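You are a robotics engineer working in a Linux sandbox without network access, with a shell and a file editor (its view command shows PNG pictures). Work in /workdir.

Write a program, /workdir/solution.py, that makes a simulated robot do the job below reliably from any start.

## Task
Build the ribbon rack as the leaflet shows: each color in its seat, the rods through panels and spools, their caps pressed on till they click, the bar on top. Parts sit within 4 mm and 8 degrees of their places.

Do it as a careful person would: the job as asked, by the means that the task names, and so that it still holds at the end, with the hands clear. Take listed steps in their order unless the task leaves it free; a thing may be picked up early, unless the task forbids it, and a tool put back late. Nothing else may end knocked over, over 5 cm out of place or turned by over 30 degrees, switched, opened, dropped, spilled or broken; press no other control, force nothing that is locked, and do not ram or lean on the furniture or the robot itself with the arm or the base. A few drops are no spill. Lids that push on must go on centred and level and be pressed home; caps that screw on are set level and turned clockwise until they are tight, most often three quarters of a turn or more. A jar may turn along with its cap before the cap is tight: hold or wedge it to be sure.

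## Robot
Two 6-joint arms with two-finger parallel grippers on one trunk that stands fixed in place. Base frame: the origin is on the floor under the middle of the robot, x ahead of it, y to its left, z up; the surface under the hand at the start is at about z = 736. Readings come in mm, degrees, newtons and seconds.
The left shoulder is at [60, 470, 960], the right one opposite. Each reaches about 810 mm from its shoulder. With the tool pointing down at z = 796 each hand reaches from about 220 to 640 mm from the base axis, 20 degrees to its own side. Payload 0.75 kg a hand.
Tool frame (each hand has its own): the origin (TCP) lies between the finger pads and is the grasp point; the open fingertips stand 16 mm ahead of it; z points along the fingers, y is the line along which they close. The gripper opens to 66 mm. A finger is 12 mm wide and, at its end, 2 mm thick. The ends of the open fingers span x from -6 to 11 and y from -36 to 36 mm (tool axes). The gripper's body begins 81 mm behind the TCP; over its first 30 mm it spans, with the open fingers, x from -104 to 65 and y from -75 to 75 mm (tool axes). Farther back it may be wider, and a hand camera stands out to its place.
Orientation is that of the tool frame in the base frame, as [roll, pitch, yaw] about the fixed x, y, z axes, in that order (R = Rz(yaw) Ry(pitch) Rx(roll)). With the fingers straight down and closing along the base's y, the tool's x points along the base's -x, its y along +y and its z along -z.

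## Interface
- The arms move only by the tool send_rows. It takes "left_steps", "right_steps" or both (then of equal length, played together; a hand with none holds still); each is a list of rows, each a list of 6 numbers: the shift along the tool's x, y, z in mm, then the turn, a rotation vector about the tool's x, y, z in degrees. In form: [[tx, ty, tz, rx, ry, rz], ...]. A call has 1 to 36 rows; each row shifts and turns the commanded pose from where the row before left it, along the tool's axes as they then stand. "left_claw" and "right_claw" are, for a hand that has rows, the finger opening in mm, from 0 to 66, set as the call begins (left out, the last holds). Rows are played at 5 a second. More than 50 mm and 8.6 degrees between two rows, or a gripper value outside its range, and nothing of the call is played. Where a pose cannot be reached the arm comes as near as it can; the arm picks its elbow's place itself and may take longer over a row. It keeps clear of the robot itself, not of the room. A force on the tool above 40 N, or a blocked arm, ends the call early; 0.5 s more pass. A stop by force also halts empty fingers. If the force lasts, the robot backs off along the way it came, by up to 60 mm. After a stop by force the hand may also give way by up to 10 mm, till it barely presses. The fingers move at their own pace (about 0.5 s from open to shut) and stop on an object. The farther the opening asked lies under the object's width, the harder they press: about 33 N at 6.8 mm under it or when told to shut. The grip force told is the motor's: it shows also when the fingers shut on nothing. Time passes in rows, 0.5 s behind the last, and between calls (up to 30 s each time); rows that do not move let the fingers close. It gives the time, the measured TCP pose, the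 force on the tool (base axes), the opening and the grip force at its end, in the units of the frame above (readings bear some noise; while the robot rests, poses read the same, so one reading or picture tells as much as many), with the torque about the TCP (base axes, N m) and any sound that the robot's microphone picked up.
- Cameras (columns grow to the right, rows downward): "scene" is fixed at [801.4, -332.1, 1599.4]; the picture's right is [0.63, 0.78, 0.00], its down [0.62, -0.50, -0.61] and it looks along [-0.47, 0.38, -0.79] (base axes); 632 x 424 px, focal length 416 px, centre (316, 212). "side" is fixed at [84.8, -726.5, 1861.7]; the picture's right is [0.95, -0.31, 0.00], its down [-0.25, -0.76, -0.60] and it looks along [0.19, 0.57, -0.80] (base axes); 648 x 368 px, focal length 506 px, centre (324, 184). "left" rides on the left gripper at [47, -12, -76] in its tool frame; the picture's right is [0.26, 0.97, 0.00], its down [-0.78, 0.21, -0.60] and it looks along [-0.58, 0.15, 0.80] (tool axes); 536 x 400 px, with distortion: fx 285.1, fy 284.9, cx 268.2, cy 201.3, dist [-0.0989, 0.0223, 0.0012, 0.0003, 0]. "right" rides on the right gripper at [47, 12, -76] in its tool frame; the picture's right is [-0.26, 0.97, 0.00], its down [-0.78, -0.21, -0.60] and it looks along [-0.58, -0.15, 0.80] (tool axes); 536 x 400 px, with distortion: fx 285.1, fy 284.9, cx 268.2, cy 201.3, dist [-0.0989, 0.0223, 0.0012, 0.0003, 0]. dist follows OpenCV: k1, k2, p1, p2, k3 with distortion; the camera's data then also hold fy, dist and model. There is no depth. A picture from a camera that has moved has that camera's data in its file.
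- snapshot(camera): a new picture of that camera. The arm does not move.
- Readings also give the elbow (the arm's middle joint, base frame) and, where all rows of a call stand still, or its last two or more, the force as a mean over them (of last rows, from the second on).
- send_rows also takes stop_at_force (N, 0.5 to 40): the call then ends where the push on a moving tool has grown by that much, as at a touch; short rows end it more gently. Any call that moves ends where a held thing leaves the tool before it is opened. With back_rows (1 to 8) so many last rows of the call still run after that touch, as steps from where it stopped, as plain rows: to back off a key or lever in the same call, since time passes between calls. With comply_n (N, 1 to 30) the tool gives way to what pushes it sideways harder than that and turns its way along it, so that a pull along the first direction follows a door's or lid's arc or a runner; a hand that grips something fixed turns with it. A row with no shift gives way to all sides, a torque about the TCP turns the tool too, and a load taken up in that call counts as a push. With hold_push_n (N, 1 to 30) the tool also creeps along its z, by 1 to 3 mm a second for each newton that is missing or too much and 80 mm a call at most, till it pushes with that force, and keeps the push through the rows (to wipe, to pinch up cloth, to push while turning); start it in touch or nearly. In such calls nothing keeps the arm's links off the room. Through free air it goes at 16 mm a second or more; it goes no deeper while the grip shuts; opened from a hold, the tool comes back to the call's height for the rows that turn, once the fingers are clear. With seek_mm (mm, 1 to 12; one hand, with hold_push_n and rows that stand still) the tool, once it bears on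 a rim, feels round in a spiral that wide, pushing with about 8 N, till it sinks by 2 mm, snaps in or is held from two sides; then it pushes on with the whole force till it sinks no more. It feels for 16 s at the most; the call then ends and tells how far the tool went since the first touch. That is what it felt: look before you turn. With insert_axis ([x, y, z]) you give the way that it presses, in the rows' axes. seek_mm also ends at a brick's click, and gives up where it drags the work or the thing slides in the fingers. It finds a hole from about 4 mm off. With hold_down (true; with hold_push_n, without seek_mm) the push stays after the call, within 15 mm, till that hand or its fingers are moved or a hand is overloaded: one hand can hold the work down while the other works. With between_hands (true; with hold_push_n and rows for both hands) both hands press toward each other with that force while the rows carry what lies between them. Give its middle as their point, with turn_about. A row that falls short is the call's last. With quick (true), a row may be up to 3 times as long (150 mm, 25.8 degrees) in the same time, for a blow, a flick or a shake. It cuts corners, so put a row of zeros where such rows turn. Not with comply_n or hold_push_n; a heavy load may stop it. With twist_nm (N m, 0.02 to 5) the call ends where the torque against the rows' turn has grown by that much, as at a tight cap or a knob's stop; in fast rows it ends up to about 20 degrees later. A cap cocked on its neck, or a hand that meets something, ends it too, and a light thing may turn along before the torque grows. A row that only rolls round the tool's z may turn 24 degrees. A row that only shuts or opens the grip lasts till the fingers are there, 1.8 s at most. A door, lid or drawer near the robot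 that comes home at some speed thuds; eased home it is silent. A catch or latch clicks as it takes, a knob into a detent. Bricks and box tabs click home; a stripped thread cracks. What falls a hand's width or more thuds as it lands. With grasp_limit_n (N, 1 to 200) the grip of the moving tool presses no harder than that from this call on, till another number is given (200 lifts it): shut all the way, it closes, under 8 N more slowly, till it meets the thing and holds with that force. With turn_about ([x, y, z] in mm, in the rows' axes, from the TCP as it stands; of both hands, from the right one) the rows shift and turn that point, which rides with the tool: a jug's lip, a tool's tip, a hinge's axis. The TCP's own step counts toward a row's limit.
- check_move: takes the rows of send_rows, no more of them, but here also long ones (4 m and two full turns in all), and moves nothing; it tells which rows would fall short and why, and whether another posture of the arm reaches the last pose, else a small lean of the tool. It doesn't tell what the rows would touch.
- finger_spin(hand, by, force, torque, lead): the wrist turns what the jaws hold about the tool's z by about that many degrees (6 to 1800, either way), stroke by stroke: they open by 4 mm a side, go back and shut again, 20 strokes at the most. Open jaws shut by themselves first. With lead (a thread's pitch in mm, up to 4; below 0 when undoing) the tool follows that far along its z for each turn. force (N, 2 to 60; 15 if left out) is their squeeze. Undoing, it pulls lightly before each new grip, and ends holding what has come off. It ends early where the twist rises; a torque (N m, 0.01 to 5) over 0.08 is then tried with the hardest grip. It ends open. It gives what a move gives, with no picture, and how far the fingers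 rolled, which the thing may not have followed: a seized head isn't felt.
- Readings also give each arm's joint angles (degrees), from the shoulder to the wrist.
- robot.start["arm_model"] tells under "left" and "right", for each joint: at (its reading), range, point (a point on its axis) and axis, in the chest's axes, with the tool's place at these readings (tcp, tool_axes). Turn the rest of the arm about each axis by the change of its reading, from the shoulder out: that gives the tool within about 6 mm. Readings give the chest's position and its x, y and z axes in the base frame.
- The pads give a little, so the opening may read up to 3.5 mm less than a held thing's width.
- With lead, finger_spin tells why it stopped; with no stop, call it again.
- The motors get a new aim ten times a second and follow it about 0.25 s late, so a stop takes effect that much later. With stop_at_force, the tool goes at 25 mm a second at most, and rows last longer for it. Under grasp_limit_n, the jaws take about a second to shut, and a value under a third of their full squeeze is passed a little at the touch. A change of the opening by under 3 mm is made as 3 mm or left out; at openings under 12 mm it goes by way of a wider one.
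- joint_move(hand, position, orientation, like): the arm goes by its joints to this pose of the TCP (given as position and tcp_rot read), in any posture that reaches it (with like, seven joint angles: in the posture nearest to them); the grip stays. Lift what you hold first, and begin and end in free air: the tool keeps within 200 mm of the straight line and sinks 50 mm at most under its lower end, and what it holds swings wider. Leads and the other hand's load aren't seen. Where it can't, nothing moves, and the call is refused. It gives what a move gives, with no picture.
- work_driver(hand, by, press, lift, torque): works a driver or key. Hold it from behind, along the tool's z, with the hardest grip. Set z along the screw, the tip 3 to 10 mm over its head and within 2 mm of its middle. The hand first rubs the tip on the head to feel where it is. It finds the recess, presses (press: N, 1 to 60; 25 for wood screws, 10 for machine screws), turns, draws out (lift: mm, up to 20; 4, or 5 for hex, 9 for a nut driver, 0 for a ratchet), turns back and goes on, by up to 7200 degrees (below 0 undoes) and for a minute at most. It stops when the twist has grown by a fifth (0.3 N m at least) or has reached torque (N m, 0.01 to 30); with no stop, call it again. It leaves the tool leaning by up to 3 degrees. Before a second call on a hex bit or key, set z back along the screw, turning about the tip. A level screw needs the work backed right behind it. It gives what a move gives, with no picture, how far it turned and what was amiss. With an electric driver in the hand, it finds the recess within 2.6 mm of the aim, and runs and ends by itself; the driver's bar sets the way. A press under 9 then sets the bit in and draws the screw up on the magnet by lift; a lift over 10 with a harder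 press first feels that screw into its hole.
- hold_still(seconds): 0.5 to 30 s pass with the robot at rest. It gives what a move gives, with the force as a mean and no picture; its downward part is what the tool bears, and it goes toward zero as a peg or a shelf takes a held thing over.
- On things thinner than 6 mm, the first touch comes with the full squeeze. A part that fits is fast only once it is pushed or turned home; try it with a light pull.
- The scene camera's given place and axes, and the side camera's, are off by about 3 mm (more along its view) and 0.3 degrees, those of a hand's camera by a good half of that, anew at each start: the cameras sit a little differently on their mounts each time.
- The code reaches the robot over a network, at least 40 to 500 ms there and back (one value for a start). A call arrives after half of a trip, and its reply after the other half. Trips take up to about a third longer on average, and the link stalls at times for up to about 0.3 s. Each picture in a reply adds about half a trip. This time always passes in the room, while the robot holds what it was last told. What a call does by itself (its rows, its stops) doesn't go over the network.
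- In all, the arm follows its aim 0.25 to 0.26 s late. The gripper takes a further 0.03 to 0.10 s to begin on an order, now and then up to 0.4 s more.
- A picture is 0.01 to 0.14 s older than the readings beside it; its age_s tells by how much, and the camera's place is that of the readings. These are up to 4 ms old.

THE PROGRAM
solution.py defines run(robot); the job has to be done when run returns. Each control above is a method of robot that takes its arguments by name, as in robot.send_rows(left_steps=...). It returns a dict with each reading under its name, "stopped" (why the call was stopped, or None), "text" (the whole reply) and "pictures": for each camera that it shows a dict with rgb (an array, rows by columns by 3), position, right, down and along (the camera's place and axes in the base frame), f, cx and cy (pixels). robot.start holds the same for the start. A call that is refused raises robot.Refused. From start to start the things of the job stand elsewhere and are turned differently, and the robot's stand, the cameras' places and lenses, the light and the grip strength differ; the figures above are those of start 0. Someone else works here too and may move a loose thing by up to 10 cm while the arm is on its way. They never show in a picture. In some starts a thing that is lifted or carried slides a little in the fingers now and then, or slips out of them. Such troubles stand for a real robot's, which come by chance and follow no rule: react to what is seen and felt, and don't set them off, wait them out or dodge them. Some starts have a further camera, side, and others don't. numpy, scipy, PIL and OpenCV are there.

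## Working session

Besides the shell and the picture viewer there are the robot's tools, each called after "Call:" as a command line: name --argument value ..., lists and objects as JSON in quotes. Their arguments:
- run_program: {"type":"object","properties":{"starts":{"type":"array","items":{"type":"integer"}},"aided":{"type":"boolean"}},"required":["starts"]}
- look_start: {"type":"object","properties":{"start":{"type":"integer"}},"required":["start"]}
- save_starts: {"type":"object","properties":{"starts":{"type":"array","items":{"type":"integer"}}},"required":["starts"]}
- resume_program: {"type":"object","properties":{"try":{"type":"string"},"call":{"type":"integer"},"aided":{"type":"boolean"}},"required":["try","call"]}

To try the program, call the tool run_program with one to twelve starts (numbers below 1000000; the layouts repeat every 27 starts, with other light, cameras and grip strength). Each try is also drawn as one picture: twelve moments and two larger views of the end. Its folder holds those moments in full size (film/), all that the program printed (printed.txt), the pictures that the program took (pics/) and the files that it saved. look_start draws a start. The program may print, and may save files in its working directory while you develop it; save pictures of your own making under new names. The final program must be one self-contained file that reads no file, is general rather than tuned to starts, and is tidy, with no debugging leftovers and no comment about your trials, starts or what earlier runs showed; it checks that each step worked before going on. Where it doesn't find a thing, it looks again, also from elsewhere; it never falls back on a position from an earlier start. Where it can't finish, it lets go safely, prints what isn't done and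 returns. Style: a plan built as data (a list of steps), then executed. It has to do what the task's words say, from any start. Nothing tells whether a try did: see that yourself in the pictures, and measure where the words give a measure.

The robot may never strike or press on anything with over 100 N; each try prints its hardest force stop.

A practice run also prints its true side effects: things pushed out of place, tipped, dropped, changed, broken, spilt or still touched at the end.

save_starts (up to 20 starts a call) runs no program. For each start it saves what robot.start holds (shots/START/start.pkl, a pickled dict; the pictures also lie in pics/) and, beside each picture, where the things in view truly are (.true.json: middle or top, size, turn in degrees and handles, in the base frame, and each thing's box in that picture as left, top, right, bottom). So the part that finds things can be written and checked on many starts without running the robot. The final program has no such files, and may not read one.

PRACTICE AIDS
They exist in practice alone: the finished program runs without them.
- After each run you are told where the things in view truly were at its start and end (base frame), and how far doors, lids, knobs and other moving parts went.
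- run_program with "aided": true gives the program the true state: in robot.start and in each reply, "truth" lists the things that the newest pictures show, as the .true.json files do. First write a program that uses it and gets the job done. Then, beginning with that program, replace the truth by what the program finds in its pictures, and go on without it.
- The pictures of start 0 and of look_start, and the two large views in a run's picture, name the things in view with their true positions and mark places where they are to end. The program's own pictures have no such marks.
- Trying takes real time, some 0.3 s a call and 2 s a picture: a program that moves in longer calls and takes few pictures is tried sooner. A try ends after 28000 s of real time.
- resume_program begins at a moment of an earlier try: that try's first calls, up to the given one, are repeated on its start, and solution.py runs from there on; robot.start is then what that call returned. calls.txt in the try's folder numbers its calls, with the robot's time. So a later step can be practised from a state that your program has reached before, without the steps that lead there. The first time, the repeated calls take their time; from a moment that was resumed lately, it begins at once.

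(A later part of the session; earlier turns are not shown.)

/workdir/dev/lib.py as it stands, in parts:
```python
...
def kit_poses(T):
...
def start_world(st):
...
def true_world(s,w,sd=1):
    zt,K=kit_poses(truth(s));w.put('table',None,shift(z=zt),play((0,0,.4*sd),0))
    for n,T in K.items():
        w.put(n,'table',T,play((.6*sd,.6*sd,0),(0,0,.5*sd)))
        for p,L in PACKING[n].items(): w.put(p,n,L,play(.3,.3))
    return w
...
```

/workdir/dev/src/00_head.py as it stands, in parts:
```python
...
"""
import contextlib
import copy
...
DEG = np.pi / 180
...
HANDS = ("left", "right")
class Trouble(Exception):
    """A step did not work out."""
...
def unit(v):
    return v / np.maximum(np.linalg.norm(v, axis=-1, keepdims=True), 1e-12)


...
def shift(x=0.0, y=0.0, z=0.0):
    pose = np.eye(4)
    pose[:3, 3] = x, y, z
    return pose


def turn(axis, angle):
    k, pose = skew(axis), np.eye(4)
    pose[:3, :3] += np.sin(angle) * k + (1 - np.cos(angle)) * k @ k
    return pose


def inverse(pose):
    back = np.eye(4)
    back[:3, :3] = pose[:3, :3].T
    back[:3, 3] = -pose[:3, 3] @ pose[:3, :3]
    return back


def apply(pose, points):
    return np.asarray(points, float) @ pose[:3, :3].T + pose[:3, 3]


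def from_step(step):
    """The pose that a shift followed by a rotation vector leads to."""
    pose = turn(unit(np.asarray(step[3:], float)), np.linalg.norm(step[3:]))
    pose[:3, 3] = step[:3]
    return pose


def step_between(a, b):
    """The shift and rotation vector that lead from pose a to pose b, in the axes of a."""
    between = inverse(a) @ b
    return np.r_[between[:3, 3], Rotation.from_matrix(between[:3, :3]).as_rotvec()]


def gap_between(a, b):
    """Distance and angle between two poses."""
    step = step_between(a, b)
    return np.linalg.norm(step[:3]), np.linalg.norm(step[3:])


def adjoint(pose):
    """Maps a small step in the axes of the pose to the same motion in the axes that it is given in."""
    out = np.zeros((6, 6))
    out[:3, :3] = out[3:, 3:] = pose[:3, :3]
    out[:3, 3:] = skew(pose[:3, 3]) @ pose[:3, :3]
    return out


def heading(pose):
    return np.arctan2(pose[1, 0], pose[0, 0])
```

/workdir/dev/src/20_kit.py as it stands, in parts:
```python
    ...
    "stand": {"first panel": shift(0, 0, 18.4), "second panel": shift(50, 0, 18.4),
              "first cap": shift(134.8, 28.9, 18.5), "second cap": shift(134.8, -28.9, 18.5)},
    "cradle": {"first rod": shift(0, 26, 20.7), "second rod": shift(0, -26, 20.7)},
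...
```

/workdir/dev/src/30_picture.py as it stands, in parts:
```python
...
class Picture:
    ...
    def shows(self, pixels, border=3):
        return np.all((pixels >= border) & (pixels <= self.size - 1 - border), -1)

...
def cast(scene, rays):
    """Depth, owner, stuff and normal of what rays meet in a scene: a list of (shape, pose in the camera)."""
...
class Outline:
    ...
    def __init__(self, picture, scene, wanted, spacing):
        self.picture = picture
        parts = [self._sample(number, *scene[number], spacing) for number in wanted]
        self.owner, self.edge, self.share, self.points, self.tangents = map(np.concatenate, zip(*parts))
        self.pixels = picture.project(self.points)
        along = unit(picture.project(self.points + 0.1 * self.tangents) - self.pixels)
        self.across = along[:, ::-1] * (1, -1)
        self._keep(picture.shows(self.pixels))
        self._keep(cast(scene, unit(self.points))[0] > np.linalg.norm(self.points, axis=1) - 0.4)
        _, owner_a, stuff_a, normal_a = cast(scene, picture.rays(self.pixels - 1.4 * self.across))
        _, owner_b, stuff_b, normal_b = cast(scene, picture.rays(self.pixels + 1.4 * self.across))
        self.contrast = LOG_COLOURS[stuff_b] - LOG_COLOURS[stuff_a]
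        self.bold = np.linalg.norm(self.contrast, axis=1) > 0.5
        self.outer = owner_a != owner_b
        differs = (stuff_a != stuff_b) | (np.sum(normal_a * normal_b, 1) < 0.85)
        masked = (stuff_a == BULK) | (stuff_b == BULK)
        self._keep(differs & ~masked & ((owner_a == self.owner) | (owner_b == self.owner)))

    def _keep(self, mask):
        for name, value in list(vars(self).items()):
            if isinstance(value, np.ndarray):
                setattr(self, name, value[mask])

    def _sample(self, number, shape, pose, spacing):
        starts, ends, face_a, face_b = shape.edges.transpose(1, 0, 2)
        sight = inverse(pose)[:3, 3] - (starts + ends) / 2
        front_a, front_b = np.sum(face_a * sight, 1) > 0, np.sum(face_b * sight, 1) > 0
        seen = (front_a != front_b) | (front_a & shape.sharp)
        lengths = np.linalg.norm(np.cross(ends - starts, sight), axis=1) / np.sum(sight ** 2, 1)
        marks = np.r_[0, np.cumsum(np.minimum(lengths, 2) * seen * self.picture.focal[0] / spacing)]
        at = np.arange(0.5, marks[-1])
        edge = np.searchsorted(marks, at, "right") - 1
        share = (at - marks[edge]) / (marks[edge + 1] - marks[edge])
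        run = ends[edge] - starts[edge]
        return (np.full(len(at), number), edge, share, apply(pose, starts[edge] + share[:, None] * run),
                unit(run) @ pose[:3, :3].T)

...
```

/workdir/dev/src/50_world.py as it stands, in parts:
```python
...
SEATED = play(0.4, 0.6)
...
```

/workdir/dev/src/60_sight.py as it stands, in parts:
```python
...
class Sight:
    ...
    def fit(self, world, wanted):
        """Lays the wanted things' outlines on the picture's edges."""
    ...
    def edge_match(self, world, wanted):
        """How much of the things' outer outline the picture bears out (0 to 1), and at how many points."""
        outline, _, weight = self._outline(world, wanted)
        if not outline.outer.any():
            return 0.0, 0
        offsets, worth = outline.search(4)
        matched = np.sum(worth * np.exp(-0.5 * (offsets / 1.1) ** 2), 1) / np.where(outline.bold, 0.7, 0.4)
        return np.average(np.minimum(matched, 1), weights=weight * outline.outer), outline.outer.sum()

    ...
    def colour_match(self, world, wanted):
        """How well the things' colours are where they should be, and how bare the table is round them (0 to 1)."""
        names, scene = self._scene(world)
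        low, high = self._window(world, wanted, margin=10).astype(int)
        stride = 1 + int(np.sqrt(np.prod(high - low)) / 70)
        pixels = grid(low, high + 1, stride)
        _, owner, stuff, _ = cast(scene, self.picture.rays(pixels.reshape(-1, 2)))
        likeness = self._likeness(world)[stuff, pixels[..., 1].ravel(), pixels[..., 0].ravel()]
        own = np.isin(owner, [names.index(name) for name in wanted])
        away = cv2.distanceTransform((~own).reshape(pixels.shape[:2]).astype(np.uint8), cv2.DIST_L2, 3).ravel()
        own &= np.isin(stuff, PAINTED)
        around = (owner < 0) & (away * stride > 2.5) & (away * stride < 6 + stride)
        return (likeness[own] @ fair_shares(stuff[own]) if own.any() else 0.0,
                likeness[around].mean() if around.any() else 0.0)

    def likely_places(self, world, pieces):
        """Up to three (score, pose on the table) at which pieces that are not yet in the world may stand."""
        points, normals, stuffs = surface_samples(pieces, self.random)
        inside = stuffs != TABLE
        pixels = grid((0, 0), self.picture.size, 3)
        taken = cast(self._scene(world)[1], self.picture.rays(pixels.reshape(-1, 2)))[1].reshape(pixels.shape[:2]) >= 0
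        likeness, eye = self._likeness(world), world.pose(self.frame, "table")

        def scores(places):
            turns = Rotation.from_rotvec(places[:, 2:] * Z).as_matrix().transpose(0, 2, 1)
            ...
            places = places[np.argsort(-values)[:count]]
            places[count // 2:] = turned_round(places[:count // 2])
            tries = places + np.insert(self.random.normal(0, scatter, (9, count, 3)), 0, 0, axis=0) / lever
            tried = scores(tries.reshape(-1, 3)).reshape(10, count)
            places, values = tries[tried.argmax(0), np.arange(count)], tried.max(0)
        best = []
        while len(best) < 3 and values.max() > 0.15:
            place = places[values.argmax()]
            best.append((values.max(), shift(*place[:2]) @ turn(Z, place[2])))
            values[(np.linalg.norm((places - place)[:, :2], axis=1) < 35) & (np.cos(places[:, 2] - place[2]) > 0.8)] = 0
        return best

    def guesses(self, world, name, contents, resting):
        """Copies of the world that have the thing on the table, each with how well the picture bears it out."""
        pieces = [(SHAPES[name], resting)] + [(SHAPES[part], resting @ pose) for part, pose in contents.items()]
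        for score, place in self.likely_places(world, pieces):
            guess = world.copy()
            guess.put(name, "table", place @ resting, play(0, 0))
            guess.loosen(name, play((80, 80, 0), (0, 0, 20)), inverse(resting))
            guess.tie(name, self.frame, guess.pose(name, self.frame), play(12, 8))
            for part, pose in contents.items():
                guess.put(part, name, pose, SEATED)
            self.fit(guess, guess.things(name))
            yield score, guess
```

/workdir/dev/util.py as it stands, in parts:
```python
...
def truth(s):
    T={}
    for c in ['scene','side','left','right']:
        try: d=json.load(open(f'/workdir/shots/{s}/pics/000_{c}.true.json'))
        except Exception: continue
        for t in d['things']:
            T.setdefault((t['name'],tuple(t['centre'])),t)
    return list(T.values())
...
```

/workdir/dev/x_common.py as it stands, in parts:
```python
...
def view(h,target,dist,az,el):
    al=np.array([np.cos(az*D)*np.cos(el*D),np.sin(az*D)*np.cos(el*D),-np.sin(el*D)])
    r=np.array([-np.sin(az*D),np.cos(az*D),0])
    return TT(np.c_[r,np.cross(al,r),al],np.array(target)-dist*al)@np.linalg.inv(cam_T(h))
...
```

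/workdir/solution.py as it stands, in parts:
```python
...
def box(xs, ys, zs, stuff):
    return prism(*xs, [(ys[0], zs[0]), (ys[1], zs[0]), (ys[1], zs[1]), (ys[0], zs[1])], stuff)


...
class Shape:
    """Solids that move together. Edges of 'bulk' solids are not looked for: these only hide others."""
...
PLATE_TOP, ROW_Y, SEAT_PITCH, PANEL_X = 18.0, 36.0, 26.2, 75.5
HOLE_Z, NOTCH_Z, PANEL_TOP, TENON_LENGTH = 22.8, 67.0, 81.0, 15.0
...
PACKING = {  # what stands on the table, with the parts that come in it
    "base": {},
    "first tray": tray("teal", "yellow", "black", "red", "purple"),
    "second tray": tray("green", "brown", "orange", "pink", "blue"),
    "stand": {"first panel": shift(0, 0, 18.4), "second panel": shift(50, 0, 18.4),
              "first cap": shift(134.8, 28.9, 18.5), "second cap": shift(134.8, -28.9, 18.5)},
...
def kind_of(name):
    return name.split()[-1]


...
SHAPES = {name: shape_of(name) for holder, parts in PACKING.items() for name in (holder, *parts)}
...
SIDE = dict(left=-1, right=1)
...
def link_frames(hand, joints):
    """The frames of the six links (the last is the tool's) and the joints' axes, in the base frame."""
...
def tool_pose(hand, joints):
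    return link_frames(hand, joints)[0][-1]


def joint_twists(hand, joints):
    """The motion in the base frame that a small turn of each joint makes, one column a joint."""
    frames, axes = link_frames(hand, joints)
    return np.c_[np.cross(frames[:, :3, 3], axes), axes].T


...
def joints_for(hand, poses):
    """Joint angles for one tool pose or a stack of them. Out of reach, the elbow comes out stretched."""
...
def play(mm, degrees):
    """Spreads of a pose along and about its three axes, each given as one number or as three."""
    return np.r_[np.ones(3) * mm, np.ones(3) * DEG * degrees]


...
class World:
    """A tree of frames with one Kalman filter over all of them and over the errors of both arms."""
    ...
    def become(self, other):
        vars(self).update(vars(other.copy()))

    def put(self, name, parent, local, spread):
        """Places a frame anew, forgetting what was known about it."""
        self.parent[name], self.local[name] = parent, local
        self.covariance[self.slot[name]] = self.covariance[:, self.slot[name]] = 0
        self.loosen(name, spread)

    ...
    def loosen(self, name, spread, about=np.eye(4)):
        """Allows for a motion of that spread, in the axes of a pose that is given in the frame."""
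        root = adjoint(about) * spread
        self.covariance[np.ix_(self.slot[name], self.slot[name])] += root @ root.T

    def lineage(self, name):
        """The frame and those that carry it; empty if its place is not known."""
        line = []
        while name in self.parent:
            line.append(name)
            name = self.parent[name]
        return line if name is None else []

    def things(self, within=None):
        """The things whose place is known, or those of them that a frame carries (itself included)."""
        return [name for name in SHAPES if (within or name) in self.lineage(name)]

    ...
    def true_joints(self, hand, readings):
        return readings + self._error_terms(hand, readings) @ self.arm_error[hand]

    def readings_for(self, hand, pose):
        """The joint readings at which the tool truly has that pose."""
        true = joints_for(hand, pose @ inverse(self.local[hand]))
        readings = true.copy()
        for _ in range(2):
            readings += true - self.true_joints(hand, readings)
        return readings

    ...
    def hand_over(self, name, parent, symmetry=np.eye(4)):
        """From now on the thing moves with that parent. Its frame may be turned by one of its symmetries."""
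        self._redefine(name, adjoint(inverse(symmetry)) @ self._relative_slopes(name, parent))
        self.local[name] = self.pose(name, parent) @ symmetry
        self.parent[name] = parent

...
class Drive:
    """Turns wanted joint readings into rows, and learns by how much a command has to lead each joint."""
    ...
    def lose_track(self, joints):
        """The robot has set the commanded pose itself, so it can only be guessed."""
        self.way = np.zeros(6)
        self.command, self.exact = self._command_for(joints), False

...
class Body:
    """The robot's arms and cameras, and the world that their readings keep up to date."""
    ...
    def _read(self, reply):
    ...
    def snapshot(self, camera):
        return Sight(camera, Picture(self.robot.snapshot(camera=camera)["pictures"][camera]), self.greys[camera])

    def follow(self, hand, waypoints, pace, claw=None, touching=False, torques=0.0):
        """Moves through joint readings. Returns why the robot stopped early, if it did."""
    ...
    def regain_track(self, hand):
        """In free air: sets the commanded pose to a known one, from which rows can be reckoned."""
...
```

```bash
cd /workdir/dev; export OMP_NUM_THREADS=1 OPENBLAS_NUM_THREADS=1; python - <<'E'
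s=open('src/30_picture.py').read()
s=s.replace('''        self._keep(picture.shows(self.pixels))
        self._keep(cast(scene, unit(self.points))[0] > np.linalg.norm(self.points, axis=1) - 0.4)
''','''        count = max(1, len(self.pixels))
        self._keep(picture.shows(self.pixels))
        depth, in_front, _, _ = cast(scene, unit(self.points))
        clear = depth > np.linalg.norm(self.points, axis=1) - 0.4
        self.share_in_view = float(np.sum(clear | np.isin(in_front, wanted)) / count)
        self._keep(clear)
''').replace("self.owner, self.edge, self.share, self.points, self.tangents","self.owner, self.points, self.tangents").replace('''        return (np.full(len(at), number), edge, share, apply(pose, starts[edge] + share[:, None] * run),
                unit(run) @ pose[:3, :3].T)''','''        return np.full(len(at), number), apply(pose, starts[edge] + share[:, None] * run), unit(run) @ pose[:3, :3].T''')
open('src/30_picture.py','w').write(s)
s=open('src/60_sight.py').read()
s=s.replace("and at how many points.","and how much is in view.").replace("return 0.0, 0\n","return 0.0, 0.0\n").replace("outline.outer), outline.outer.sum()","outline.outer), outline.share_in_view")
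s=s.replace("(away * stride > 2.5) & (away * stride < 6 + stride)","(away > 2.5 / stride) & (away < 6 / stride + 1)")
s=s.replace("for score, place in self.likely_places","for place in self.likely_places").replace('''            yield score, guess''','''            edges, in_view = self.edge_match(guess, guess.things(name))
            colours, bare = self.colour_match(guess, guess.things(name))
            yield edges * colours * bare ** 2 * in_view, guess''')
s=s.replace("best.append((values.max(), shift(*place[:2]) @ turn(Z, place[2])))","best.append(shift(*place[:2]) @ turn(Z, place[2]))").replace("Up to three (score, pose on the table) at","Up to three poses on the table at")
open('src/60_sight.py','w').write(s)
E
cat > src/72_reach.py <<'E'
# ---------------------------------------------------------------------------------------------------
# What a hand can reach, and how

JOINT_RANGE = np.array([[-120, -60, 22, -165, 9, -166], [120, 66, 170, 165, 120, 166]]) * DEG
EASY_MARGIN = np.array([10, 8, 28, 40, 26, 25]) * DEG
PLATFORM = Shape([box((-200, 185), (-620, 620), (865, 915), "bulk")])
HAND_BULK = Shape([box((-14, 16), (-35, 35), (-20, 16), "bulk"), box((-32, 33), (-55, 55), (-72, -20), "bulk"),
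                   box((-104, 65), (-75, 75), (-135, -72), "bulk"), box((-45, 40), (-40, 40), (-240, -135), "bulk")])
FOREARM_BULK = Shape([box((-40, 40), (-40, 40), (-40, 300), "bulk")])


def hand_balls(opening):
    """Spheres (x, y, z, radius) round the gripper, in the tool's axes; roomier away from the fingertips."""
    finger = [(0, 0.5, 16, 0), (9, 0.5, 16, 0), (-2, 5, 3, 4), (9, 5, 3, 4), (-5, 10, -12, 7), (8, 10, -12, 7),
              (-11, 13, -27, 11), (12, 13, -27, 11), (-21, 15, -42, 14), (21, 15, -42, 14), (0, 18, -60, 26)]
    return np.array([(x, side * (opening / 2 + y), z, radius) for x, y, z, radius in finger for side in (-1, 1)]
                    + [(x, y, -85, 22) for x in (-10, 12) for y in (-62, -31, 0, 31, 62)]
                    + [(-12, 0, -120, 45), (-5, 0, -160, 48), (0, 0, -200, 55), (-78, 0, -108, 46), (50, 0, -82, 28)])


def part_balls(shape, pose):
    """Points (as spheres without radius) that fill the box round a shape."""
    axes = [np.linspace(low, high, 2 + int((high - low) / 22)) for low, high in zip(shape.corners.min(0),
                                                                                    shape.corners.max(0))]
    return np.insert(apply(pose, list(itertools.product(*axes))), 3, 0, axis=1)


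def clearance(tools, balls, obstacles, floor):
    """For each tool pose, how far (40 mm at most) its spheres stay from the table and from (shape, pose) things."""
    middles = balls[:, :3] @ tools[:, :3, :3].transpose(0, 2, 1) + tools[:, None, :3, 3]
    radii = np.broadcast_to(balls[:, 3], middles.shape[:2])
    gaps = np.minimum(middles[..., 2] - floor - radii, 40)
    for shape, pose in obstacles:
        local = apply(inverse(pose), middles)
        outside = np.maximum(0, np.maximum(shape.corners.min(0) - local, local - shape.corners.max(0)))
        rough = np.linalg.norm(outside, axis=-1)
        near = rough - radii < gaps
        if near.any():
            exact = np.min([(local[near] @ solid.normals.T - solid.offsets).max(1) for solid in shape.solids], 0)
            exact = np.where(rough[near] > 0, np.maximum(exact, rough[near]), exact)
            gaps[near] = np.minimum(gaps[near], exact - radii[near])
    return gaps.min(1)


def strain(hand, tools):
    """A cost for coming near the joints' limits, a stretched elbow or a straight wrist; infinite beyond."""
    joints = joints_for(hand, tools)
    margin = np.minimum(joints - JOINT_RANGE[0], JOINT_RANGE[1] - joints) / EASY_MARGIN
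    return np.where(margin.min(-1) < 0, np.inf, 4 * np.sum(np.maximum(0, 1 - margin) ** 2, -1)
                    + 0.06 * joints[..., 5] ** 2 + 0.1 * joints[..., 3] ** 2)


def grips(points, leans, best_lean, depth, across=0):
    """Tool poses on a part, each with its cost. The fingertips reach by depth past one of the points.

    The fingers close along y, turned about z by across. A positive lean lowers the camera's side.
    """
    choices = list(itertools.product(points, leans))
    return (np.array([shift(*point[:3]) @ turn(Z, across * DEG) @ turn(Y, np.pi - lean * DEG) @ shift(-3, 0, depth - 16)
                      for point, lean in choices]),
            np.array([point[3] + ((lean - best_lean) / 35) ** 2 for point, lean in choices]))


SPINS = [turn(X, angle * DEG) for angle in range(0, 360, 6)]
ENDS = [np.eye(4), turn(Z, np.pi)]
Handling = collections.namedtuple("Handling", "width opening symmetries grips grip_costs")
HANDLING = dict(
    spool=Handling(45, 64, np.array([spin @ end for spin in SPINS for end in ENDS]),
                   *grips([(0, 0, 0, 0)], range(-54, 49, 6), -10, 8)),
    panel=Handling(10, 34, np.array(ENDS), *grips([(0, 0, 54, 0)], range(-54, 49, 6), 0, 12, across=90)),
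    rod=Handling(22, 42, np.array(SPINS), *grips([(-10, 0, 0, 0)], range(18, 55, 4), 34, 7)),
    cap=Handling(21.6, 44, np.array(SPINS), *grips([(1.5, 0, 0, 0)], range(18, 55, 4), 34, 7, across=180)),
    bar=Handling(12, 36, np.array(ENDS), *grips([(x, 0, 11, (x / 40) ** 2) for x in (-30, 0, 30)],
                                                range(-54, 49, 6), 10, 6)))


def free_play(name, spread):
    """The spread without the turn about a round part's own axis, which neither shows nor matters."""
    return spread * (1, 1, 1, kind_of(name) not in ("spool", "rod", "cap"), 1, 1)


E
sed -i 's/^import contextlib/import collections\nimport contextlib/' src/00_head.py
cat > src/80_moves.py <<'E'
# ---------------------------------------------------------------------------------------------------
# Moving and looking

FAST, STEADY, SLOW = 32.0, 12.0, 4.0  # mm a row
JOINT_SCATTER = np.array([0.04, 0.07, 0.1, 0.08, 0.08, 0.15]) * DEG  # how truly a joint makes a small turn
LOOKOUTS = [(300, 440, 1060, 0), (330, 200, 1040, 0), (400, 330, 1040, -35), (380, 400, 1040, 35),
            (420, 120, 1040, -10), (290, 300, 1020, 15), (470, 380, 1050, -15)]  # x, y outward, z, turn outward
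CONVINCING = dict(base=0.46, tray=0.25, stand=0.34, cradle=0.3, bar=0.36)


def lookout(hand, number):
    x, y, z, yaw = LOOKOUTS[number]
    return shift(x, -SIDE[hand] * y, z) @ turn(Z, -SIDE[hand] * yaw * DEG) @ turn(Y, np.pi)


def other(hand):
    return HANDS[hand == "left"]


class Mover(Body):
    """Brings hands, and what they hold, to where they are wanted, by sight."""

    def room(self, hand, tools, balls, without=()):
        """How far spheres that ride on the tool stay from everything else, for each tool pose."""
        world = self.world
        obstacles = [(SHAPES[name], world.pose(name)) for name in world.things()
                     if not {hand, *without} & set(world.lineage(name))] + [(PLATFORM, np.eye(4))]
        if other(hand) not in without:
            obstacles += [(HAND_BULK, world.pose(other(hand))),
                          (FOREARM_BULK, link_frames(other(hand), world.joints[other(hand)])[0][2])]
        return clearance(tools, balls, obstacles, world.pose("table")[2, 3])

    def _line(self, hand, start, goal):
        step = step_between(start, goal)
        count = 1 + int(np.linalg.norm(step[:3]) / 10)
        return [np.clip(self.world.readings_for(hand, start @ from_step(step * share)),
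                        JOINT_RANGE[0] - 4 * DEG, JOINT_RANGE[1] + 4 * DEG) for share in np.arange(1, count + 1) / count]

    def slide(self, hand, goal, pace=STEADY, **how):
        """Moves the tool along a straight line."""
        stop = self.follow(hand, self._line(hand, self.world.pose(hand), goal), pace, **how)
        if stop:
            raise Trouble(f"the {hand} hand was stopped: {stop}")

    def travel(self, hand, goal, claw=None):
        """Swings the tool to a pose in free air, as high as it takes to pass over everything."""
        world, start = self.world, self.world.pose(hand)
        load = world.things(hand)
        balls = np.vstack([hand_balls(max(claw or 0, world.opening[hand]))]
                          + [part_balls(SHAPES[name], world.pose(name, hand)) for name in load])
        routes = []
        for height in world.pose("table")[2, 3] + np.arange(80 if load else 130, 330, 25):
            up, over = (shift(z=max(0, height - pose[2, 3])) @ pose for pose in (start, goal))
            rise, fall = self._line(hand, start, up), self._line(hand, over, over) + self._line(hand, over, goal)
            swing = list(np.linspace(rise[-1], fall[0], 24))
            tools = np.array([tool_pose(hand, world.true_joints(hand, joints)) for joints in swing])
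            routes.append((self.room(hand, tools, balls).min(), rise + swing + fall))
            if routes[-1][0] > 22:
                break
        self.regain_track(hand)
        stop = self.follow(hand, max(routes, key=lambda route: route[0])[1], FAST, claw)
        for name in load:
            world.loosen(name, free_play(name, play(1, 1.5)))
        if stop:
            raise Trouble(f"the {hand} hand was stopped: {stop}")

    def park(self, hand):
        if gap_between(self.world.pose(hand), lookout(hand, 0))[0] > 50:
            self.travel(hand, lookout(hand, 0), claw=66)

    def set_claw(self, hand, opening):
        self._read(self.robot.send_rows(**{f"{hand}_steps": [[0.0] * 6] * 4, f"{hand}_claw": float(opening)}))
        if self.reply["stopped"]:
            self.drives[hand].lose_track(self.world.joints[hand])

    def look(self, camera, focus=None):
        """Takes a picture and corrects the world by it: first what the hand holds, then the focus, then the rest."""
        sight, world = self.snapshot(camera), self.world
        held = world.things(camera)
        for name in held:
            world.loosen(name, free_play(name, play(0.4, 0.6)))
        holder = [name for name in world.lineage(focus) if name in SHAPES][-1:]
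        first = [name for name in world.things(*holder) if name not in held]
        for group in (held, first, [name for name in world.things() if name not in held + first]):
            sight.fit(world, group)
        return sight

    def miss(self, name, reference, goal, about):
        return step_between(self.world.pose(name, reference) @ about, goal @ about)

    def nudge(self, hand, name, miss, tolerance, about, **how):
        """Makes good a small miss with those joints that do it most surely."""
        world = self.world
        slopes = adjoint(inverse(world.pose(name) @ about)) @ joint_twists(hand, world.joints[hand]) / tolerance[:, None]
        scatter, choices = np.sum(slopes ** 2, 0) * JOINT_SCATTER ** 2, []
        for used in itertools.product((0, 1), repeat=6):
            part = slopes * used
            turns = np.linalg.solve(part.T @ part + np.diag(scatter / (1.2 * DEG) ** 2), part.T @ (miss / tolerance))
            left = np.sum((part @ turns - miss / tolerance) ** 2) + scatter @ (used + (turns / (1.2 * DEG)) ** 2)
            choices.append((left if any(used) else np.inf, turns))
        self.follow(hand, [world.joints[hand] + min(choices, key=lambda choice: choice[0])[1]], SLOW, **how)

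    def align(self, hand, name, reference, goal, tolerance, about=np.eye(4), tries=12):
        """Brings the hand, or the thing in it, to a pose in the reference's frame. True once a picture agrees."""
        world, looked = self.world, False
        tolerance = np.where(free_play(name, tolerance) > 0, tolerance, 5 * DEG)
        for attempt in range(tries):
            miss = self.miss(name, reference, goal, about)
            if not looked and (np.all(np.abs(miss) < tolerance) or attempt % 4 == 1):
                self.look(hand, reference)
                miss, looked = self.miss(name, reference, goal, about), True
            if np.all(np.abs(miss) < tolerance):
                return True
            if np.linalg.norm(miss[:3]) > 6:
                self.slide(hand, world.pose(reference) @ goal @ world.pose(hand, name))
            else:
                self.nudge(hand, name, miss, tolerance, about)
            looked = False
        return False

    def search(self, names):
        """Finds things on the table, looking from one lookout after the other."""
        world = self.world
        for number, leniency in itertools.product(range(len(LOOKOUTS)), [1.0]):
            for hand in HANDS:
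                self.travel(hand, lookout(hand, number), claw=66)
            sights = [self.snapshot(camera) for camera in reversed(self.cameras)]
            for sight in sights:
                sight.fit(world, world.things())
            for name in (name for name in names if not world.lineage(name)):
                guesses = [(*guess, sight) for sight in sights
                           for guess in sight.guesses(world, name, PACKING[name], np.eye(4))]
                quality, guess, source = max(guesses, key=lambda guess: guess[0], default=(0, None, None))
                note("search", name, number, np.round(sorted(g[0] for g in guesses)[::-1][:6], 2), source and source.frame)
                if quality > leniency * CONVINCING[kind_of(name)]:
                    world.become(guess)
                    for sight in sights:
                        if sight is not source and sight.frame.split()[0] not in HANDS:
                            sight.fit(world, world.things(name))
            if all(world.lineage(name) for name in names) and number >= 2:
                return
        raise Trouble("cannot find the " + ", ".join(name for name in names if not world.lineage(name)))


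E
cat > src/85_skills.py <<'E'
# ---------------------------------------------------------------------------------------------------
# The steps of the job

Choice = collections.namedtuple("Choice", "cost hand grip symmetry seat")


class Builder(Mover):
    """Carries out the steps of the plan."""

    def _costs(self, hand, name, pose, offsets, opening):
        """For each symmetry and grip of a part at a pose: the cost of holding it there and at the offsets."""
        handling = HANDLING[kind_of(name)]
        tools = pose @ handling.symmetries[:, None] @ handling.grips
        lean = np.arccos(np.clip(-tools[..., 2, 2], -1, 1))
        passed = np.array([tools @ shift(z=-35), tools @ shift(z=-70)] + [shift(*offset) @ tools for offset in offsets])
        costs = np.where(lean < 72 * DEG, (lean / (45 * DEG)) ** 2, np.inf)
        costs += strain(hand, tools) + 0.5 * strain(hand, passed).max(0)
        possible, balls = np.isfinite(costs), hand_balls(opening)
        if possible.any():
            poses = np.concatenate([tools[None], passed])[:, possible]
            room = self.room(hand, poses.reshape(-1, 4, 4), balls, (name, other(hand))).reshape(len(poses), -1).min(0)
            costs[possible] += np.where(room > 0.5, (np.maximum(0, 5 - room) / 2.5) ** 2, np.inf)
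        return costs

    def choose(self, name, seat, offsets, hands=HANDS):
        """The best hand and grip for taking a part from where it is to its seat in the base."""
        handling, base, choices = HANDLING[kind_of(name)], self.world.pose("base"), []
        for hand in hands:
            taking = self._costs(hand, name, self.world.pose(name), [(0, 0, 50)], handling.opening)
            putting = self._costs(hand, name, base @ seat, np.array(offsets) @ base[:3, :3].T, handling.width + 10)
            costs = taking.min(0) + putting.min(0) + handling.grip_costs
            best = costs.argmin()
            choices.append(Choice(costs[best], hand, handling.grips[best], handling.symmetries[taking[:, best].argmin()],
                                  seat @ handling.symmetries[putting[:, best].argmin()]))
        return min(choices, key=lambda choice: choice.cost)

    def grasp(self, hand, name, grip, symmetry):
        world, handling = self.world, HANDLING[kind_of(name)]
        world.hand_over(name, world.parent[name], symmetry)
        self.travel(hand, world.pose(name) @ grip @ shift(z=-70), claw=66)
        self.look(hand, name)
        self.slide(hand, world.pose(name) @ grip @ shift(z=-42), claw=handling.opening)
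        self.look(hand, name)
        self.align(hand, hand, name, grip, play((1.2, 0.9, 1.2), 1.2), tries=7)
        self.set_claw(hand, 0)
        note("grasp", name, world.opening[hand], self.reply[f"{hand}_grip_force"])
        if not -5 < world.opening[hand] - handling.width < 3:
            raise Trouble(f"the {name} is not between the fingers")

    def take(self, name, seat, offsets, hands=HANDS):
        world, choice = self.world, self.choose(name, seat, offsets, hands)
        if np.isinf(choice.cost):
            raise Trouble(f"the {name} is out of reach")
        hand, holder = choice.hand, world.parent[name]
        self.park(other(hand))
        self.grasp(hand, name, choice.grip, choice.symmetry)
        world.hand_over(name, hand)
        world.loosen(name, free_play(name, play(1.5, 2.5)))
        if holder != "table":
            world.loosen(holder, play((1.5, 1.5, 0), (0, 0, 1)))
        self.slide(hand, shift(z=45) @ world.pose(hand), SLOW * 1.5)
        self.look(hand, holder)
        note("in hand", step_between(inverse(choice.grip), world.local[name]) / play(1, 1))
        return hand, choice.seat

    def release(self, hand, name, parent):
        world = self.world
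        world.hand_over(name, parent)
        world.loosen(name, free_play(name, play(1.2, 2)))
        self.set_claw(hand, HANDLING[kind_of(name)].width + 10)
        self.slide(hand, world.pose(hand) @ shift(z=-50))
        self.slide(hand, world.pose(hand) @ shift(z=-20), claw=66)
        world.loosen("base", play((0.7, 0.7, 0), (0, 0, 0.4)))
        return self.look(hand, name)

    def find_kit(self):
        self.search(["stand", "second tray", "base", "cradle", "first tray", "bar"])
        if self.world.pose("base")[1, 0] > 0:
            self.world.hand_over("base", "table", turn(Z, np.pi))

    def set_in(self, name, seat):
        """Lowers a part into its seat from above."""
        world = self.world
        entry, tolerance = dict(spool=(13, play((0.7, 1.5, 1.5), 1.3)), panel=(TENON_LENGTH, play((0.45, 0.5, 1.5), 0.7)),
                                bar=(20, play((0.7, 0.4, 1.5), (1.5, 0.6, 0.3))))[kind_of(name)]
        hand, goal = self.take(name, seat, [(0, 0, 50)])
        about = inverse(goal) @ seat
        self.travel(hand, world.pose("base") @ shift(z=entry + 40) @ goal @ world.pose(hand, name))
        self.look(hand, "base")
        self.align(hand, name, "base", shift(z=entry + 32) @ goal, 2.5 * tolerance, about)
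        self.align(hand, name, "base", shift(z=entry + 4) @ goal, tolerance, about)
        for height in np.linspace(entry, -1, 5):
            self.slide(hand, world.pose("base") @ shift(z=height) @ goal @ world.pose(hand, name), SLOW, touching=True)
            self.look(hand, "base")
            note("down", height, self.miss(name, "base", shift(z=height) @ goal, about) / play(1, 1))
        sight = self.release(hand, name, "base")
        note("seated", name, self.miss(name, "base", goal, about) / play(1, 1), sight.edge_match(world, [name]),
             sight.colour_match(world, [name]))


def spool_steps(side, order, colours):
    return [("set_in", f"{colour} spool", shift((colours.index(colour) - 2) * SEAT_PITCH, side * ROW_Y, PLATE_TOP + 23))
            for colour in order]


PLAN = [("find_kit",),
        *spool_steps(1, ("purple", "teal", "black", "pink", "brown"), ("purple", "pink", "teal", "brown", "black")),
        *spool_steps(-1, ("orange", "green", "blue", "red", "yellow"), ("red", "orange", "yellow", "green", "blue")),
        ("set_in", "first panel", shift(-PANEL_X, 0, PLATE_TOP)),
        ("set_in", "second panel", shift(PANEL_X, 0, PLATE_TOP))]


def run(robot):
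    builder = Builder(robot)
    for action, *details in PLAN:
        getattr(builder, action)(*details)
E
cat > wrap.py <<'E'


# ======================= development wrapper =======================
import pickle, time, os, json, traceback, zlib
np.set_printoptions(precision=2, suppress=True, linewidth=220)
class _Proxy:
    def __init__(s, robot): s.r = robot; s.n = 0; s.start = robot.start; s.Refused = robot.Refused; s.truth = robot.start.get('truth')
    def __getattr__(s, k):
        f = getattr(s.r, k)
        def g(**a):
            s.n += 1; out = f(**a)
            if out.get('truth'): s.truth = out['truth']
            if k == 'snapshot': s.pic = out['pictures'][a['camera']]
            else:
                extra = {x: out[x] for x in out if 'sound' in x or 'heard' in x}
                if out['stopped'] or extra or 'reach' in out['text']: note('REPLY', out['stopped'], extra, [l for l in out['text'].split('\n') if not l.startswith(('left_', 'right_', 'chest', 't:', 'truth'))])
            return out
        return g
_LOG = open('log.txt', 'w'); _P = [None]; _T0 = time.time()
def note(*a):
    f = lambda x: ('%.2f' % x) if isinstance(x, (float, np.floating)) else '(' + ' '.join(map(f, x)) + ')' if isinstance(x, tuple) else str(x)
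    print('[%d]' % (_P[0].n if _P[0] else 0), *map(f, a), file=_LOG, flush=True)
_snap = Body.snapshot
def _snapshot(self, camera):
    s = _snap(self, camera); os.makedirs('looks', exist_ok=True)
    d = dict(self.robot.pic); d['rgb'] = cv2.imencode('.png', np.asarray(d['rgb']))[1]
    open('looks/%04d.pkl' % self.robot.n, 'wb').write(zlib.compress(pickle.dumps((camera, d, vars(self.world), self.robot.truth)), 1))
    return s
Body.snapshot = _snapshot
_follow = Body.follow
def _f(self, hand, waypoints, pace, *a, **k):
    q0 = self.world.joints[hand]; r = _follow(self, hand, waypoints, pace, *a, **k); q = self.world.joints[hand]
    note('  mv', hand[0], self.world.pose(hand)[:3, 3].round(1), 'dq', (waypoints[-1] - q0) / DEG, 'short', (waypoints[-1] - q) / DEG, 'F', self.reply[hand + '_ft_force'], 'w', self.world.opening[hand])
    return r
Body.follow = _f
_align = Mover.align
def _a(self, hand, name, reference, goal, tolerance, about=np.eye(4), **k):
    n = self.robot.n; r = _align(self, hand, name, reference, goal, tolerance, about, **k)
    note(' align', name, r, 'calls', self.robot.n - n, self.miss(name, reference, goal, about) / play(1, 1)); return r
Mover.align = _a
def run(robot):
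    P = _P[0] = _Proxy(robot); first = 0
    if RESUME:
        first, P.n, w, d, rest = pickle.load(open(RESUME, 'rb'))
        b = Builder.__new__(Builder); vars(b).update(rest); b.robot = P; b.world = World(); vars(b.world).update(w); b.drives = {}
        for h in HANDS: b.drives[h] = Drive.__new__(Drive); vars(b.drives[h]).update(d[h])
        b._read(robot.start)
    else: b = Builder(P)
    try:
        for i, (action, *details) in enumerate(PLAN):
            if i < first or i in SKIP: continue
            pickle.dump((i, P.n, vars(b.world), {h: vars(b.drives[h]) for h in HANDS}, {k: v for k, v in vars(b).items() if k not in ('robot', 'world', 'drives', 'reply')}), open('ck%02d.pkl' % i, 'wb'))
            if i > LAST: break
            note('STEP', i, action, details[:1], 'real %.0f' % (time.time() - _T0), 't', b.reply['t'])
            getattr(b, action)(*details)
        else:
            pickle.dump((i + 1, P.n, vars(b.world), {h: vars(b.drives[h]) for h in HANDS}, {k: v for k, v in vars(b).items() if k not in ('robot', 'world', 'drives', 'reply')}), open('ck%02d.pkl' % (i + 1), 'wb'))
    except Exception:
        note(traceback.format_exc()); print('step', i, traceback.format_exc()[-300:])
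    note('END real %.0f' % (time.time() - _T0))
E
cat > mk.sh <<'E'
#!/bin/bash
# mk.sh LAST [RESUME] [SKIP]
cd /workdir/dev; (cat src/*.py wrap.py; echo "LAST=${1:-99}; RESUME='${2:+/workdir/runs/$2}'; SKIP=[${3}]") > ../solution.py; python -m py_compile ../solution.py
[ -n "$2" ] && python -c "import pickle;print('call',pickle.load(open('/workdir/runs/$2','rb'))[1])"; true
E
chmod +x mk.sh; echo 'def note(*a): print(*a)' >> lib.py
cat > t_plan.py <<'E'
from lib import *
for s in range(27):
    for k in (0,27,54,81):
        try:
            w,S=start_world(start(s+k));true_world(s+k,w)
        except Exception: continue
        if len(w.things())==22: break
    b=Builder.__new__(Builder);b.world=w
    if w.pose('base')[1,0]>0: w.hand_over('base','table',turn(Z,np.pi))
    out=[];t=time.time()
    P=[(n,T,[(0,0,50)]) for _,n,T in PLAN[1:13]]+[(f'{o} rod',shift(-80.5,y,41),[(-190,0,0),(-190,0,40)]) for o,y in(('first',36),('second',-36))]+[(f'{o} cap',shift(90,y,41),[(50,0,0)]) for o,y in(('first',36),('second',-36))]+[('bar',shift(0,0,80),[(0,0,50)])]
    for n,T,off in P:
        if not w.lineage(n): out.append('?');continue
        c=b.choose(n,T,off);out.append('%s%4.1f'%(c.hand[0],c.cost));w.put(n,'base',T,SEATED)
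    print('%2d'%s,w.pose('base')[:2,3].astype(int),int(heading(w.pose('base'))/DEG),' '.join(out))
E
python t_plan.py; ./mk.sh 3
```

```text
 0 [413  69] -98 l 0.2 l 0.3 l 0.3 r 2.7 r 1.3 r 2.3 r 0.4 r 0.3 l 0.2 l 0.2 l inf r 0.2 l 2.3 l 2.4 r 3.0 r 3.2 l 3.8
 1 [467  47] -80 l 0.1 l 0.9 l 1.1 r 4.9 r 2.2 r 1.0 r 0.4 r 0.3 l 0.1 l 0.2 l inf r 0.6 l 2.3 l 2.5 l inf r16.4 l 4.6
 2 [515 -17] -85 l 1.1 l 2.7 r 5.5 r 3.3 r 1.8 r 0.7 r 0.3 r 0.3 l 0.4 l 1.0 l inf r 0.4 l 2.1 l 2.2 r 3.0 r 3.1 l inf
 3 [381 440] -81 l 0.3 l inf l 0.4 l 0.2 l 0.2 l 0.2 l 0.2 l 0.4 l 0.4 l 1.9 l 3.5 l 1.7 l 2.4 l 2.6 l inf l inf l 0.3
 4 [459  25] -63 l 0.1 l 0.9 l 2.0 r 3.9 r 2.2 r 0.6 r 0.3 r 0.3 l 0.1 l 0.4 l inf r 0.4 l 2.5 l 2.7 r 3.5 r 3.3 l 5.3
 5 [462  98] -76 l 0.1 l 0.2 l 0.4 l inf l 0.7 l 3.1 l 0.1 r 0.8 l 0.1 l 0.1 l inf r 2.7 l 2.3 l 2.4 l inf r 3.0 l 1.3
 6 [468 133] -72 l 0.2 l 0.3 l 0.4 l 1.1 l 0.1 l 0.3 l 0.1 r 1.6 l 0.2 l 0.2 l inf r 4.3 l 2.3 l 2.5 l inf r 3.0 l 0.8
 7 [439 207] -86 l 0.2 l 0.3 l 0.2 l 1.3 l 0.1 l 0.3 l 0.1 l 5.7 l 0.2 l 0.3 l11.7 l inf l 2.3 l 2.5 r 7.0 r 2.9 l 1.6
 8 [428 153] -81 l 0.1 l 0.2 l 0.1 l inf l 3.3 l inf l 1.1 r 1.3 l 0.1 l 0.1 l inf r 5.9 l 2.3 l 2.5 r 3.3 r 3.0 l inf
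 9 [464  89] -80 l 0.1 l 0.3 l 0.7 l inf l 3.0 r 2.7 l 0.8 r 0.8 l 0.1 l 0.1 l inf r 1.6 l 2.4 l 2.4 l inf r13.1 l inf
10 [448  37] -85 l 0.1 l 0.5 l 1.0 r 2.4 r 0.9 r 0.9 r 0.3 r 0.3 l 0.1 l 0.1 l inf r 0.2 l 2.3 l 2.5 r 3.0 r 3.1 l inf
11 [506  61] -83 l 0.2 l 0.8 l 1.7 l inf l 1.3 l 3.2 l 0.4 r 0.9 l 0.1 l 0.3 l inf r 2.1 l 2.2 l 2.3 r 7.8 r 3.0 l 5.9
12 [473  -7] -88 l 0.4 l 1.4 l 5.0 r 1.7 r 0.9 r 0.7 r 0.2 r 0.3 l 0.1 l 0.5 l inf r 0.1 l 2.4 l 2.8 r 3.0 r 3.1 l inf
13 [467  44] -71 l 0.1 l 0.6 l 1.6 r 6.3 r 2.7 r 0.9 r 0.5 r 0.4 l 0.1 l 0.3 l inf r 0.7 l 2.3 l 2.4 r 3.3 r 3.2 l 5.3
14 [452 121] -86 l 0.2 l 0.3 l 0.3 l 0.5 l 0.2 l 0.1 l 0.1 r 1.0 l 0.1 l 0.2 l inf r 6.0 l 2.4 l 2.6 l inf r10.2 l 1.3
15 [470  35] -90 l 0.2 l 0.9 l 1.4 r 4.0 l 1.1 r 1.1 l 0.2 r 0.3 l 0.1 l 0.3 l inf r 0.4 l 2.3 l 2.5 r 2.9 r 3.1 l 1.1
16 [465 114] -167 l 0.2 l 1.3 l 0.3 r 5.4 l 0.7 l 1.9 l 0.2 l inf l 0.2 l 0.4 l inf r 5.3 l inf l inf l inf r 4.6 l inf
17 [454  90] -81 l 0.1 l 0.3 l 0.6 l inf l 0.4 l 1.8 l 0.1 r 0.8 l 0.1 l 0.2 l inf r 1.3 l 2.3 l 2.5 r 4.1 r 3.0 l 2.3
18 [458  93] -81 l 0.1 l 0.2 l 0.5 l 1.5 l 0.2 l 0.4 l 0.1 r 0.8 l 0.1 l 0.1 l inf r 1.7 l 2.3 l 2.4 r 3.1 r 3.1 l inf
19 [520  26] -83 l 0.7 l 1.5 r 3.4 l inf r 3.9 r 1.7 r 0.7 r 0.6 l 0.2 l 0.7 l inf r 1.2 l 2.2 l 2.3 r 3.1 r 3.0 r 6.0
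20 [424  30] -88 l 0.1 l 0.3 l 0.9 r 1.4 r 0.8 r 0.9 r 0.2 r 0.2 l 0.1 l 0.1 l inf r 0.1 l 2.2 l 2.3 r 3.0 r 3.1 l inf
21 [509  64] -81 l 0.2 l 0.8 l 1.7 l inf l 3.8 r 3.6 l 1.1 r 1.1 l 0.1 l 0.2 l inf r 2.1 l 2.2 l 2.3 l inf r14.7 l 1.2
22 [438  82] -82 l 0.1 l 0.2 l 0.4 r 7.7 l 2.3 r 1.5 l 0.6 r 0.5 l 0.1 l 0.1 l inf r 0.8 l 2.4 l 2.5 r 2.9 r 3.0 l inf
23 [427 -42] -86 l 0.4 l 1.1 l 4.6 r 0.6 r 0.2 r 0.2 r 0.1 r 0.2 l 0.1 l 0.6 r 2.4 r 0.0 l 2.2 l 2.3 r 3.2 r 3.3 l inf
24 [487 132] -93 l 0.2 l 0.3 l 0.4 l 2.1 l 0.2 l 0.7 l 0.1 r 2.9 l 0.2 l 0.2 l inf l inf l 2.2 l 2.3 l inf r 3.9 l 0.4
25 [440  20] -99 l 0.2 l 0.6 l 1.2 r 1.6 r 0.7 r 0.9 r 0.2 r 0.2 l 0.2 l 0.2 l inf r 0.1 l 2.2 l 2.3 r 3.0 r 3.2 l inf
26 [485 -38] -80 l 1.0 l 2.3 l inf r 1.0 r 0.5 r 0.2 r 0.1 r 0.2 l 0.4 l 1.3 r 9.5 r 0.1 l 2.2 l 2.4 r 3.0 r 3.1 l inf
```

```bash
cd /workdir/dev; export OMP_NUM_THREADS=1 OPENBLAS_NUM_THREADS=1; cat > t_p2.py <<'E'
from lib import *
for s,n,T,off in ((22,'bar',shift(0,0,80),[(0,0,50)]),(8,'bar',shift(0,0,80),[(0,0,50)]),(5,'first cap',shift(90,36,41),[(50,0,0)]),(5,'pink spool',PLAN[4][2],[(0,0,50)])):
    w,S=start_world(start(s));true_world(s,w);b=Builder.__new__(Builder);b.world=w
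    if w.pose('base')[1,0]>0: w.hand_over('base','table',turn(Z,np.pi))
    for _,m,U in PLAN[1:13]:
        if m==n: break
        w.put(m,'base',U,SEATED)
    H=HANDLING[kind_of(n)];print(s,n,w.pose(n)[:3,3],heading(w.pose(n))/DEG)
    for h in HANDS:
        print(h,b._costs(h,n,w.pose(n),[(0,0,50)],H.opening).min(0).round(1),'\n   ',b._costs(h,n,w.pose('base')@T,np.array(off)@w.pose('base')[:3,:3].T,H.width+10).min(0).round(1))
for s in range(27):
    K=kit_poses(truth(s)+truth(s+27) if not [t for t in truth(s) if 'bar' in t['name']] else truth(s))[1];T=K['bar'];print(s,T[:2,3],int(heading(T)/DEG),[int(np.hypot(T[0,3]-60,T[1,3]-y)) for y in(470,-470)],end=' | ')
E
python t_p2.py
```

```text
22 bar [613. 110. 747.] 89.0
left [inf inf inf inf inf inf inf inf inf inf inf inf inf inf inf inf inf inf inf inf inf inf inf inf inf inf inf inf inf inf inf inf inf inf inf inf inf inf inf inf inf inf inf inf inf inf inf inf inf
 inf inf inf inf inf] 
    [inf inf inf 4.  0.9 0.8 0.7 0.5 0.1 0.  0.1 0.1 0.2 0.4 0.6 0.9 1.3 inf 4.9 1.6 1.2 1.  0.9 0.7 0.6 0.6 0.4 0.  0.1 0.1 0.2 0.4 0.6 0.9 1.3 inf inf inf inf 1.  0.8 0.7 0.6 0.6 0.5 0.5 0.1 0.1 0.2
 0.4 0.6 0.9 3.5 inf]
right [inf inf inf inf inf inf inf inf inf inf inf inf inf inf inf inf inf inf inf inf inf inf inf inf inf inf inf inf inf inf inf inf inf inf inf inf inf inf inf inf inf inf inf inf inf inf inf inf inf
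 inf inf inf inf inf] 
    [inf inf inf inf inf inf inf inf inf inf inf inf inf 4.9 1.1 0.8 1.1 inf 4.9 1.6 1.3 1.9 inf inf inf inf inf inf inf inf inf inf inf 2.2 1.2 inf inf inf inf 1.1 1.1 3.1 inf inf inf inf inf inf inf
 inf inf inf 9.3 inf]
8 bar [590. -48. 737.] 97.0
left [inf inf inf inf inf inf inf inf inf inf inf inf inf inf inf inf inf inf inf inf inf inf inf inf inf inf inf inf inf inf inf inf inf inf inf inf inf inf inf inf inf inf inf inf inf inf inf inf inf
 inf inf inf inf inf] 
    [inf inf inf 3.9 0.8 0.5 0.2 0.1 0.1 0.  0.1 0.2 0.3 0.5 0.7 1.  1.4 inf 4.9 1.6 1.2 1.  0.8 0.7 0.3 0.1 0.1 0.  0.1 0.1 0.3 0.4 0.7 1.  1.4 inf inf inf inf 1.  0.8 0.6 0.6 0.1 0.1 0.  0.1 0.1 0.3
 0.4 0.7 1.  3.7 inf]
right [inf inf inf inf inf inf inf inf inf inf inf inf inf inf inf inf inf inf inf inf inf inf inf inf inf inf inf inf inf inf inf inf inf inf inf inf inf inf inf inf inf inf inf inf inf inf inf inf inf
 inf inf inf inf inf] 
    [inf inf inf inf inf inf inf inf inf inf inf inf inf inf inf inf inf inf inf inf inf inf inf inf inf inf inf inf inf inf inf inf inf inf inf inf inf inf inf inf inf inf inf inf inf inf inf inf inf
 inf inf inf inf inf]
5 first cap [ 585.32 -220.23  762.5 ] -59.00000000000001
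left [inf inf inf inf inf inf inf inf inf inf] 
    [inf inf inf inf inf inf inf inf inf inf]
right [3.6 inf inf inf inf inf inf inf inf inf] 
    [inf inf inf 2.7 1.1 1.4 1.8 2.1 2.5 3.3]
5 pink spool [ 345.01 -191.03  772.5 ] -78.90627698844219
left [inf inf inf inf inf inf inf inf inf inf inf inf inf inf inf inf inf inf] 
    [inf 1.5 1.3 1.  0.8 0.7 0.6 0.2 0.1 0.  0.1 0.1 0.2 0.4 0.7 1.  1.3 1.7]
right [inf inf 1.1 0.9 0.7 0.4 0.2 0.1 0.1 0.1 0.1 0.2 0.4 0.6 0.9 1.2 1.5 1.8] 
    [inf inf inf inf inf inf inf inf inf inf inf inf inf inf inf inf inf inf]
0 [545.  -4.] -74 [678, 672] | 1 [587. 130.] -95 [627, 798] | 2 [640. -64.] -102 [788, 707] | 3 [498. 232.] -85 [498, 827] | 4 [593.  72.] -80 [665, 760] | 5 [589. 151.] -79 [617, 815] | 6 [596. 215.] -82 [593, 869] | 7 [619. 178.] -67 [630, 855] | 8 [590. -48.] 97 [741, 677] | 9 [613.  45.] 94 [697, 755] | 10 [637.  30.] 93 [725, 763] | 11 [651. 129.] -70 [682, 841] | 12 [614. -50.] 94 [759, 695] | 13 [602.  96.] -84 [658, 783] | 14 [576. 145.] -77 [609, 802] | 15 [364. 308.] 102 [344, 835] | 16 [592. 156.] -78 [617, 821] | 17 [575. 135.] 88 [614, 794] | 18 [580. -33.] -89 [723, 679] | 19 [ 438. -200.] 95 [769, 464] | 20 [606. -26.] -84 [737, 703] | 21 [386. 274.] -117 [380, 812] | 22 [613. 110.] 89 [659, 801] | 23 [591. -12.] 97 [717, 701] | 24 [371. 385.] 86 [322, 909] | 25 [612. -73.] 102 [774, 679] | 26 [588. -18.] -88 [718, 695] | 
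```

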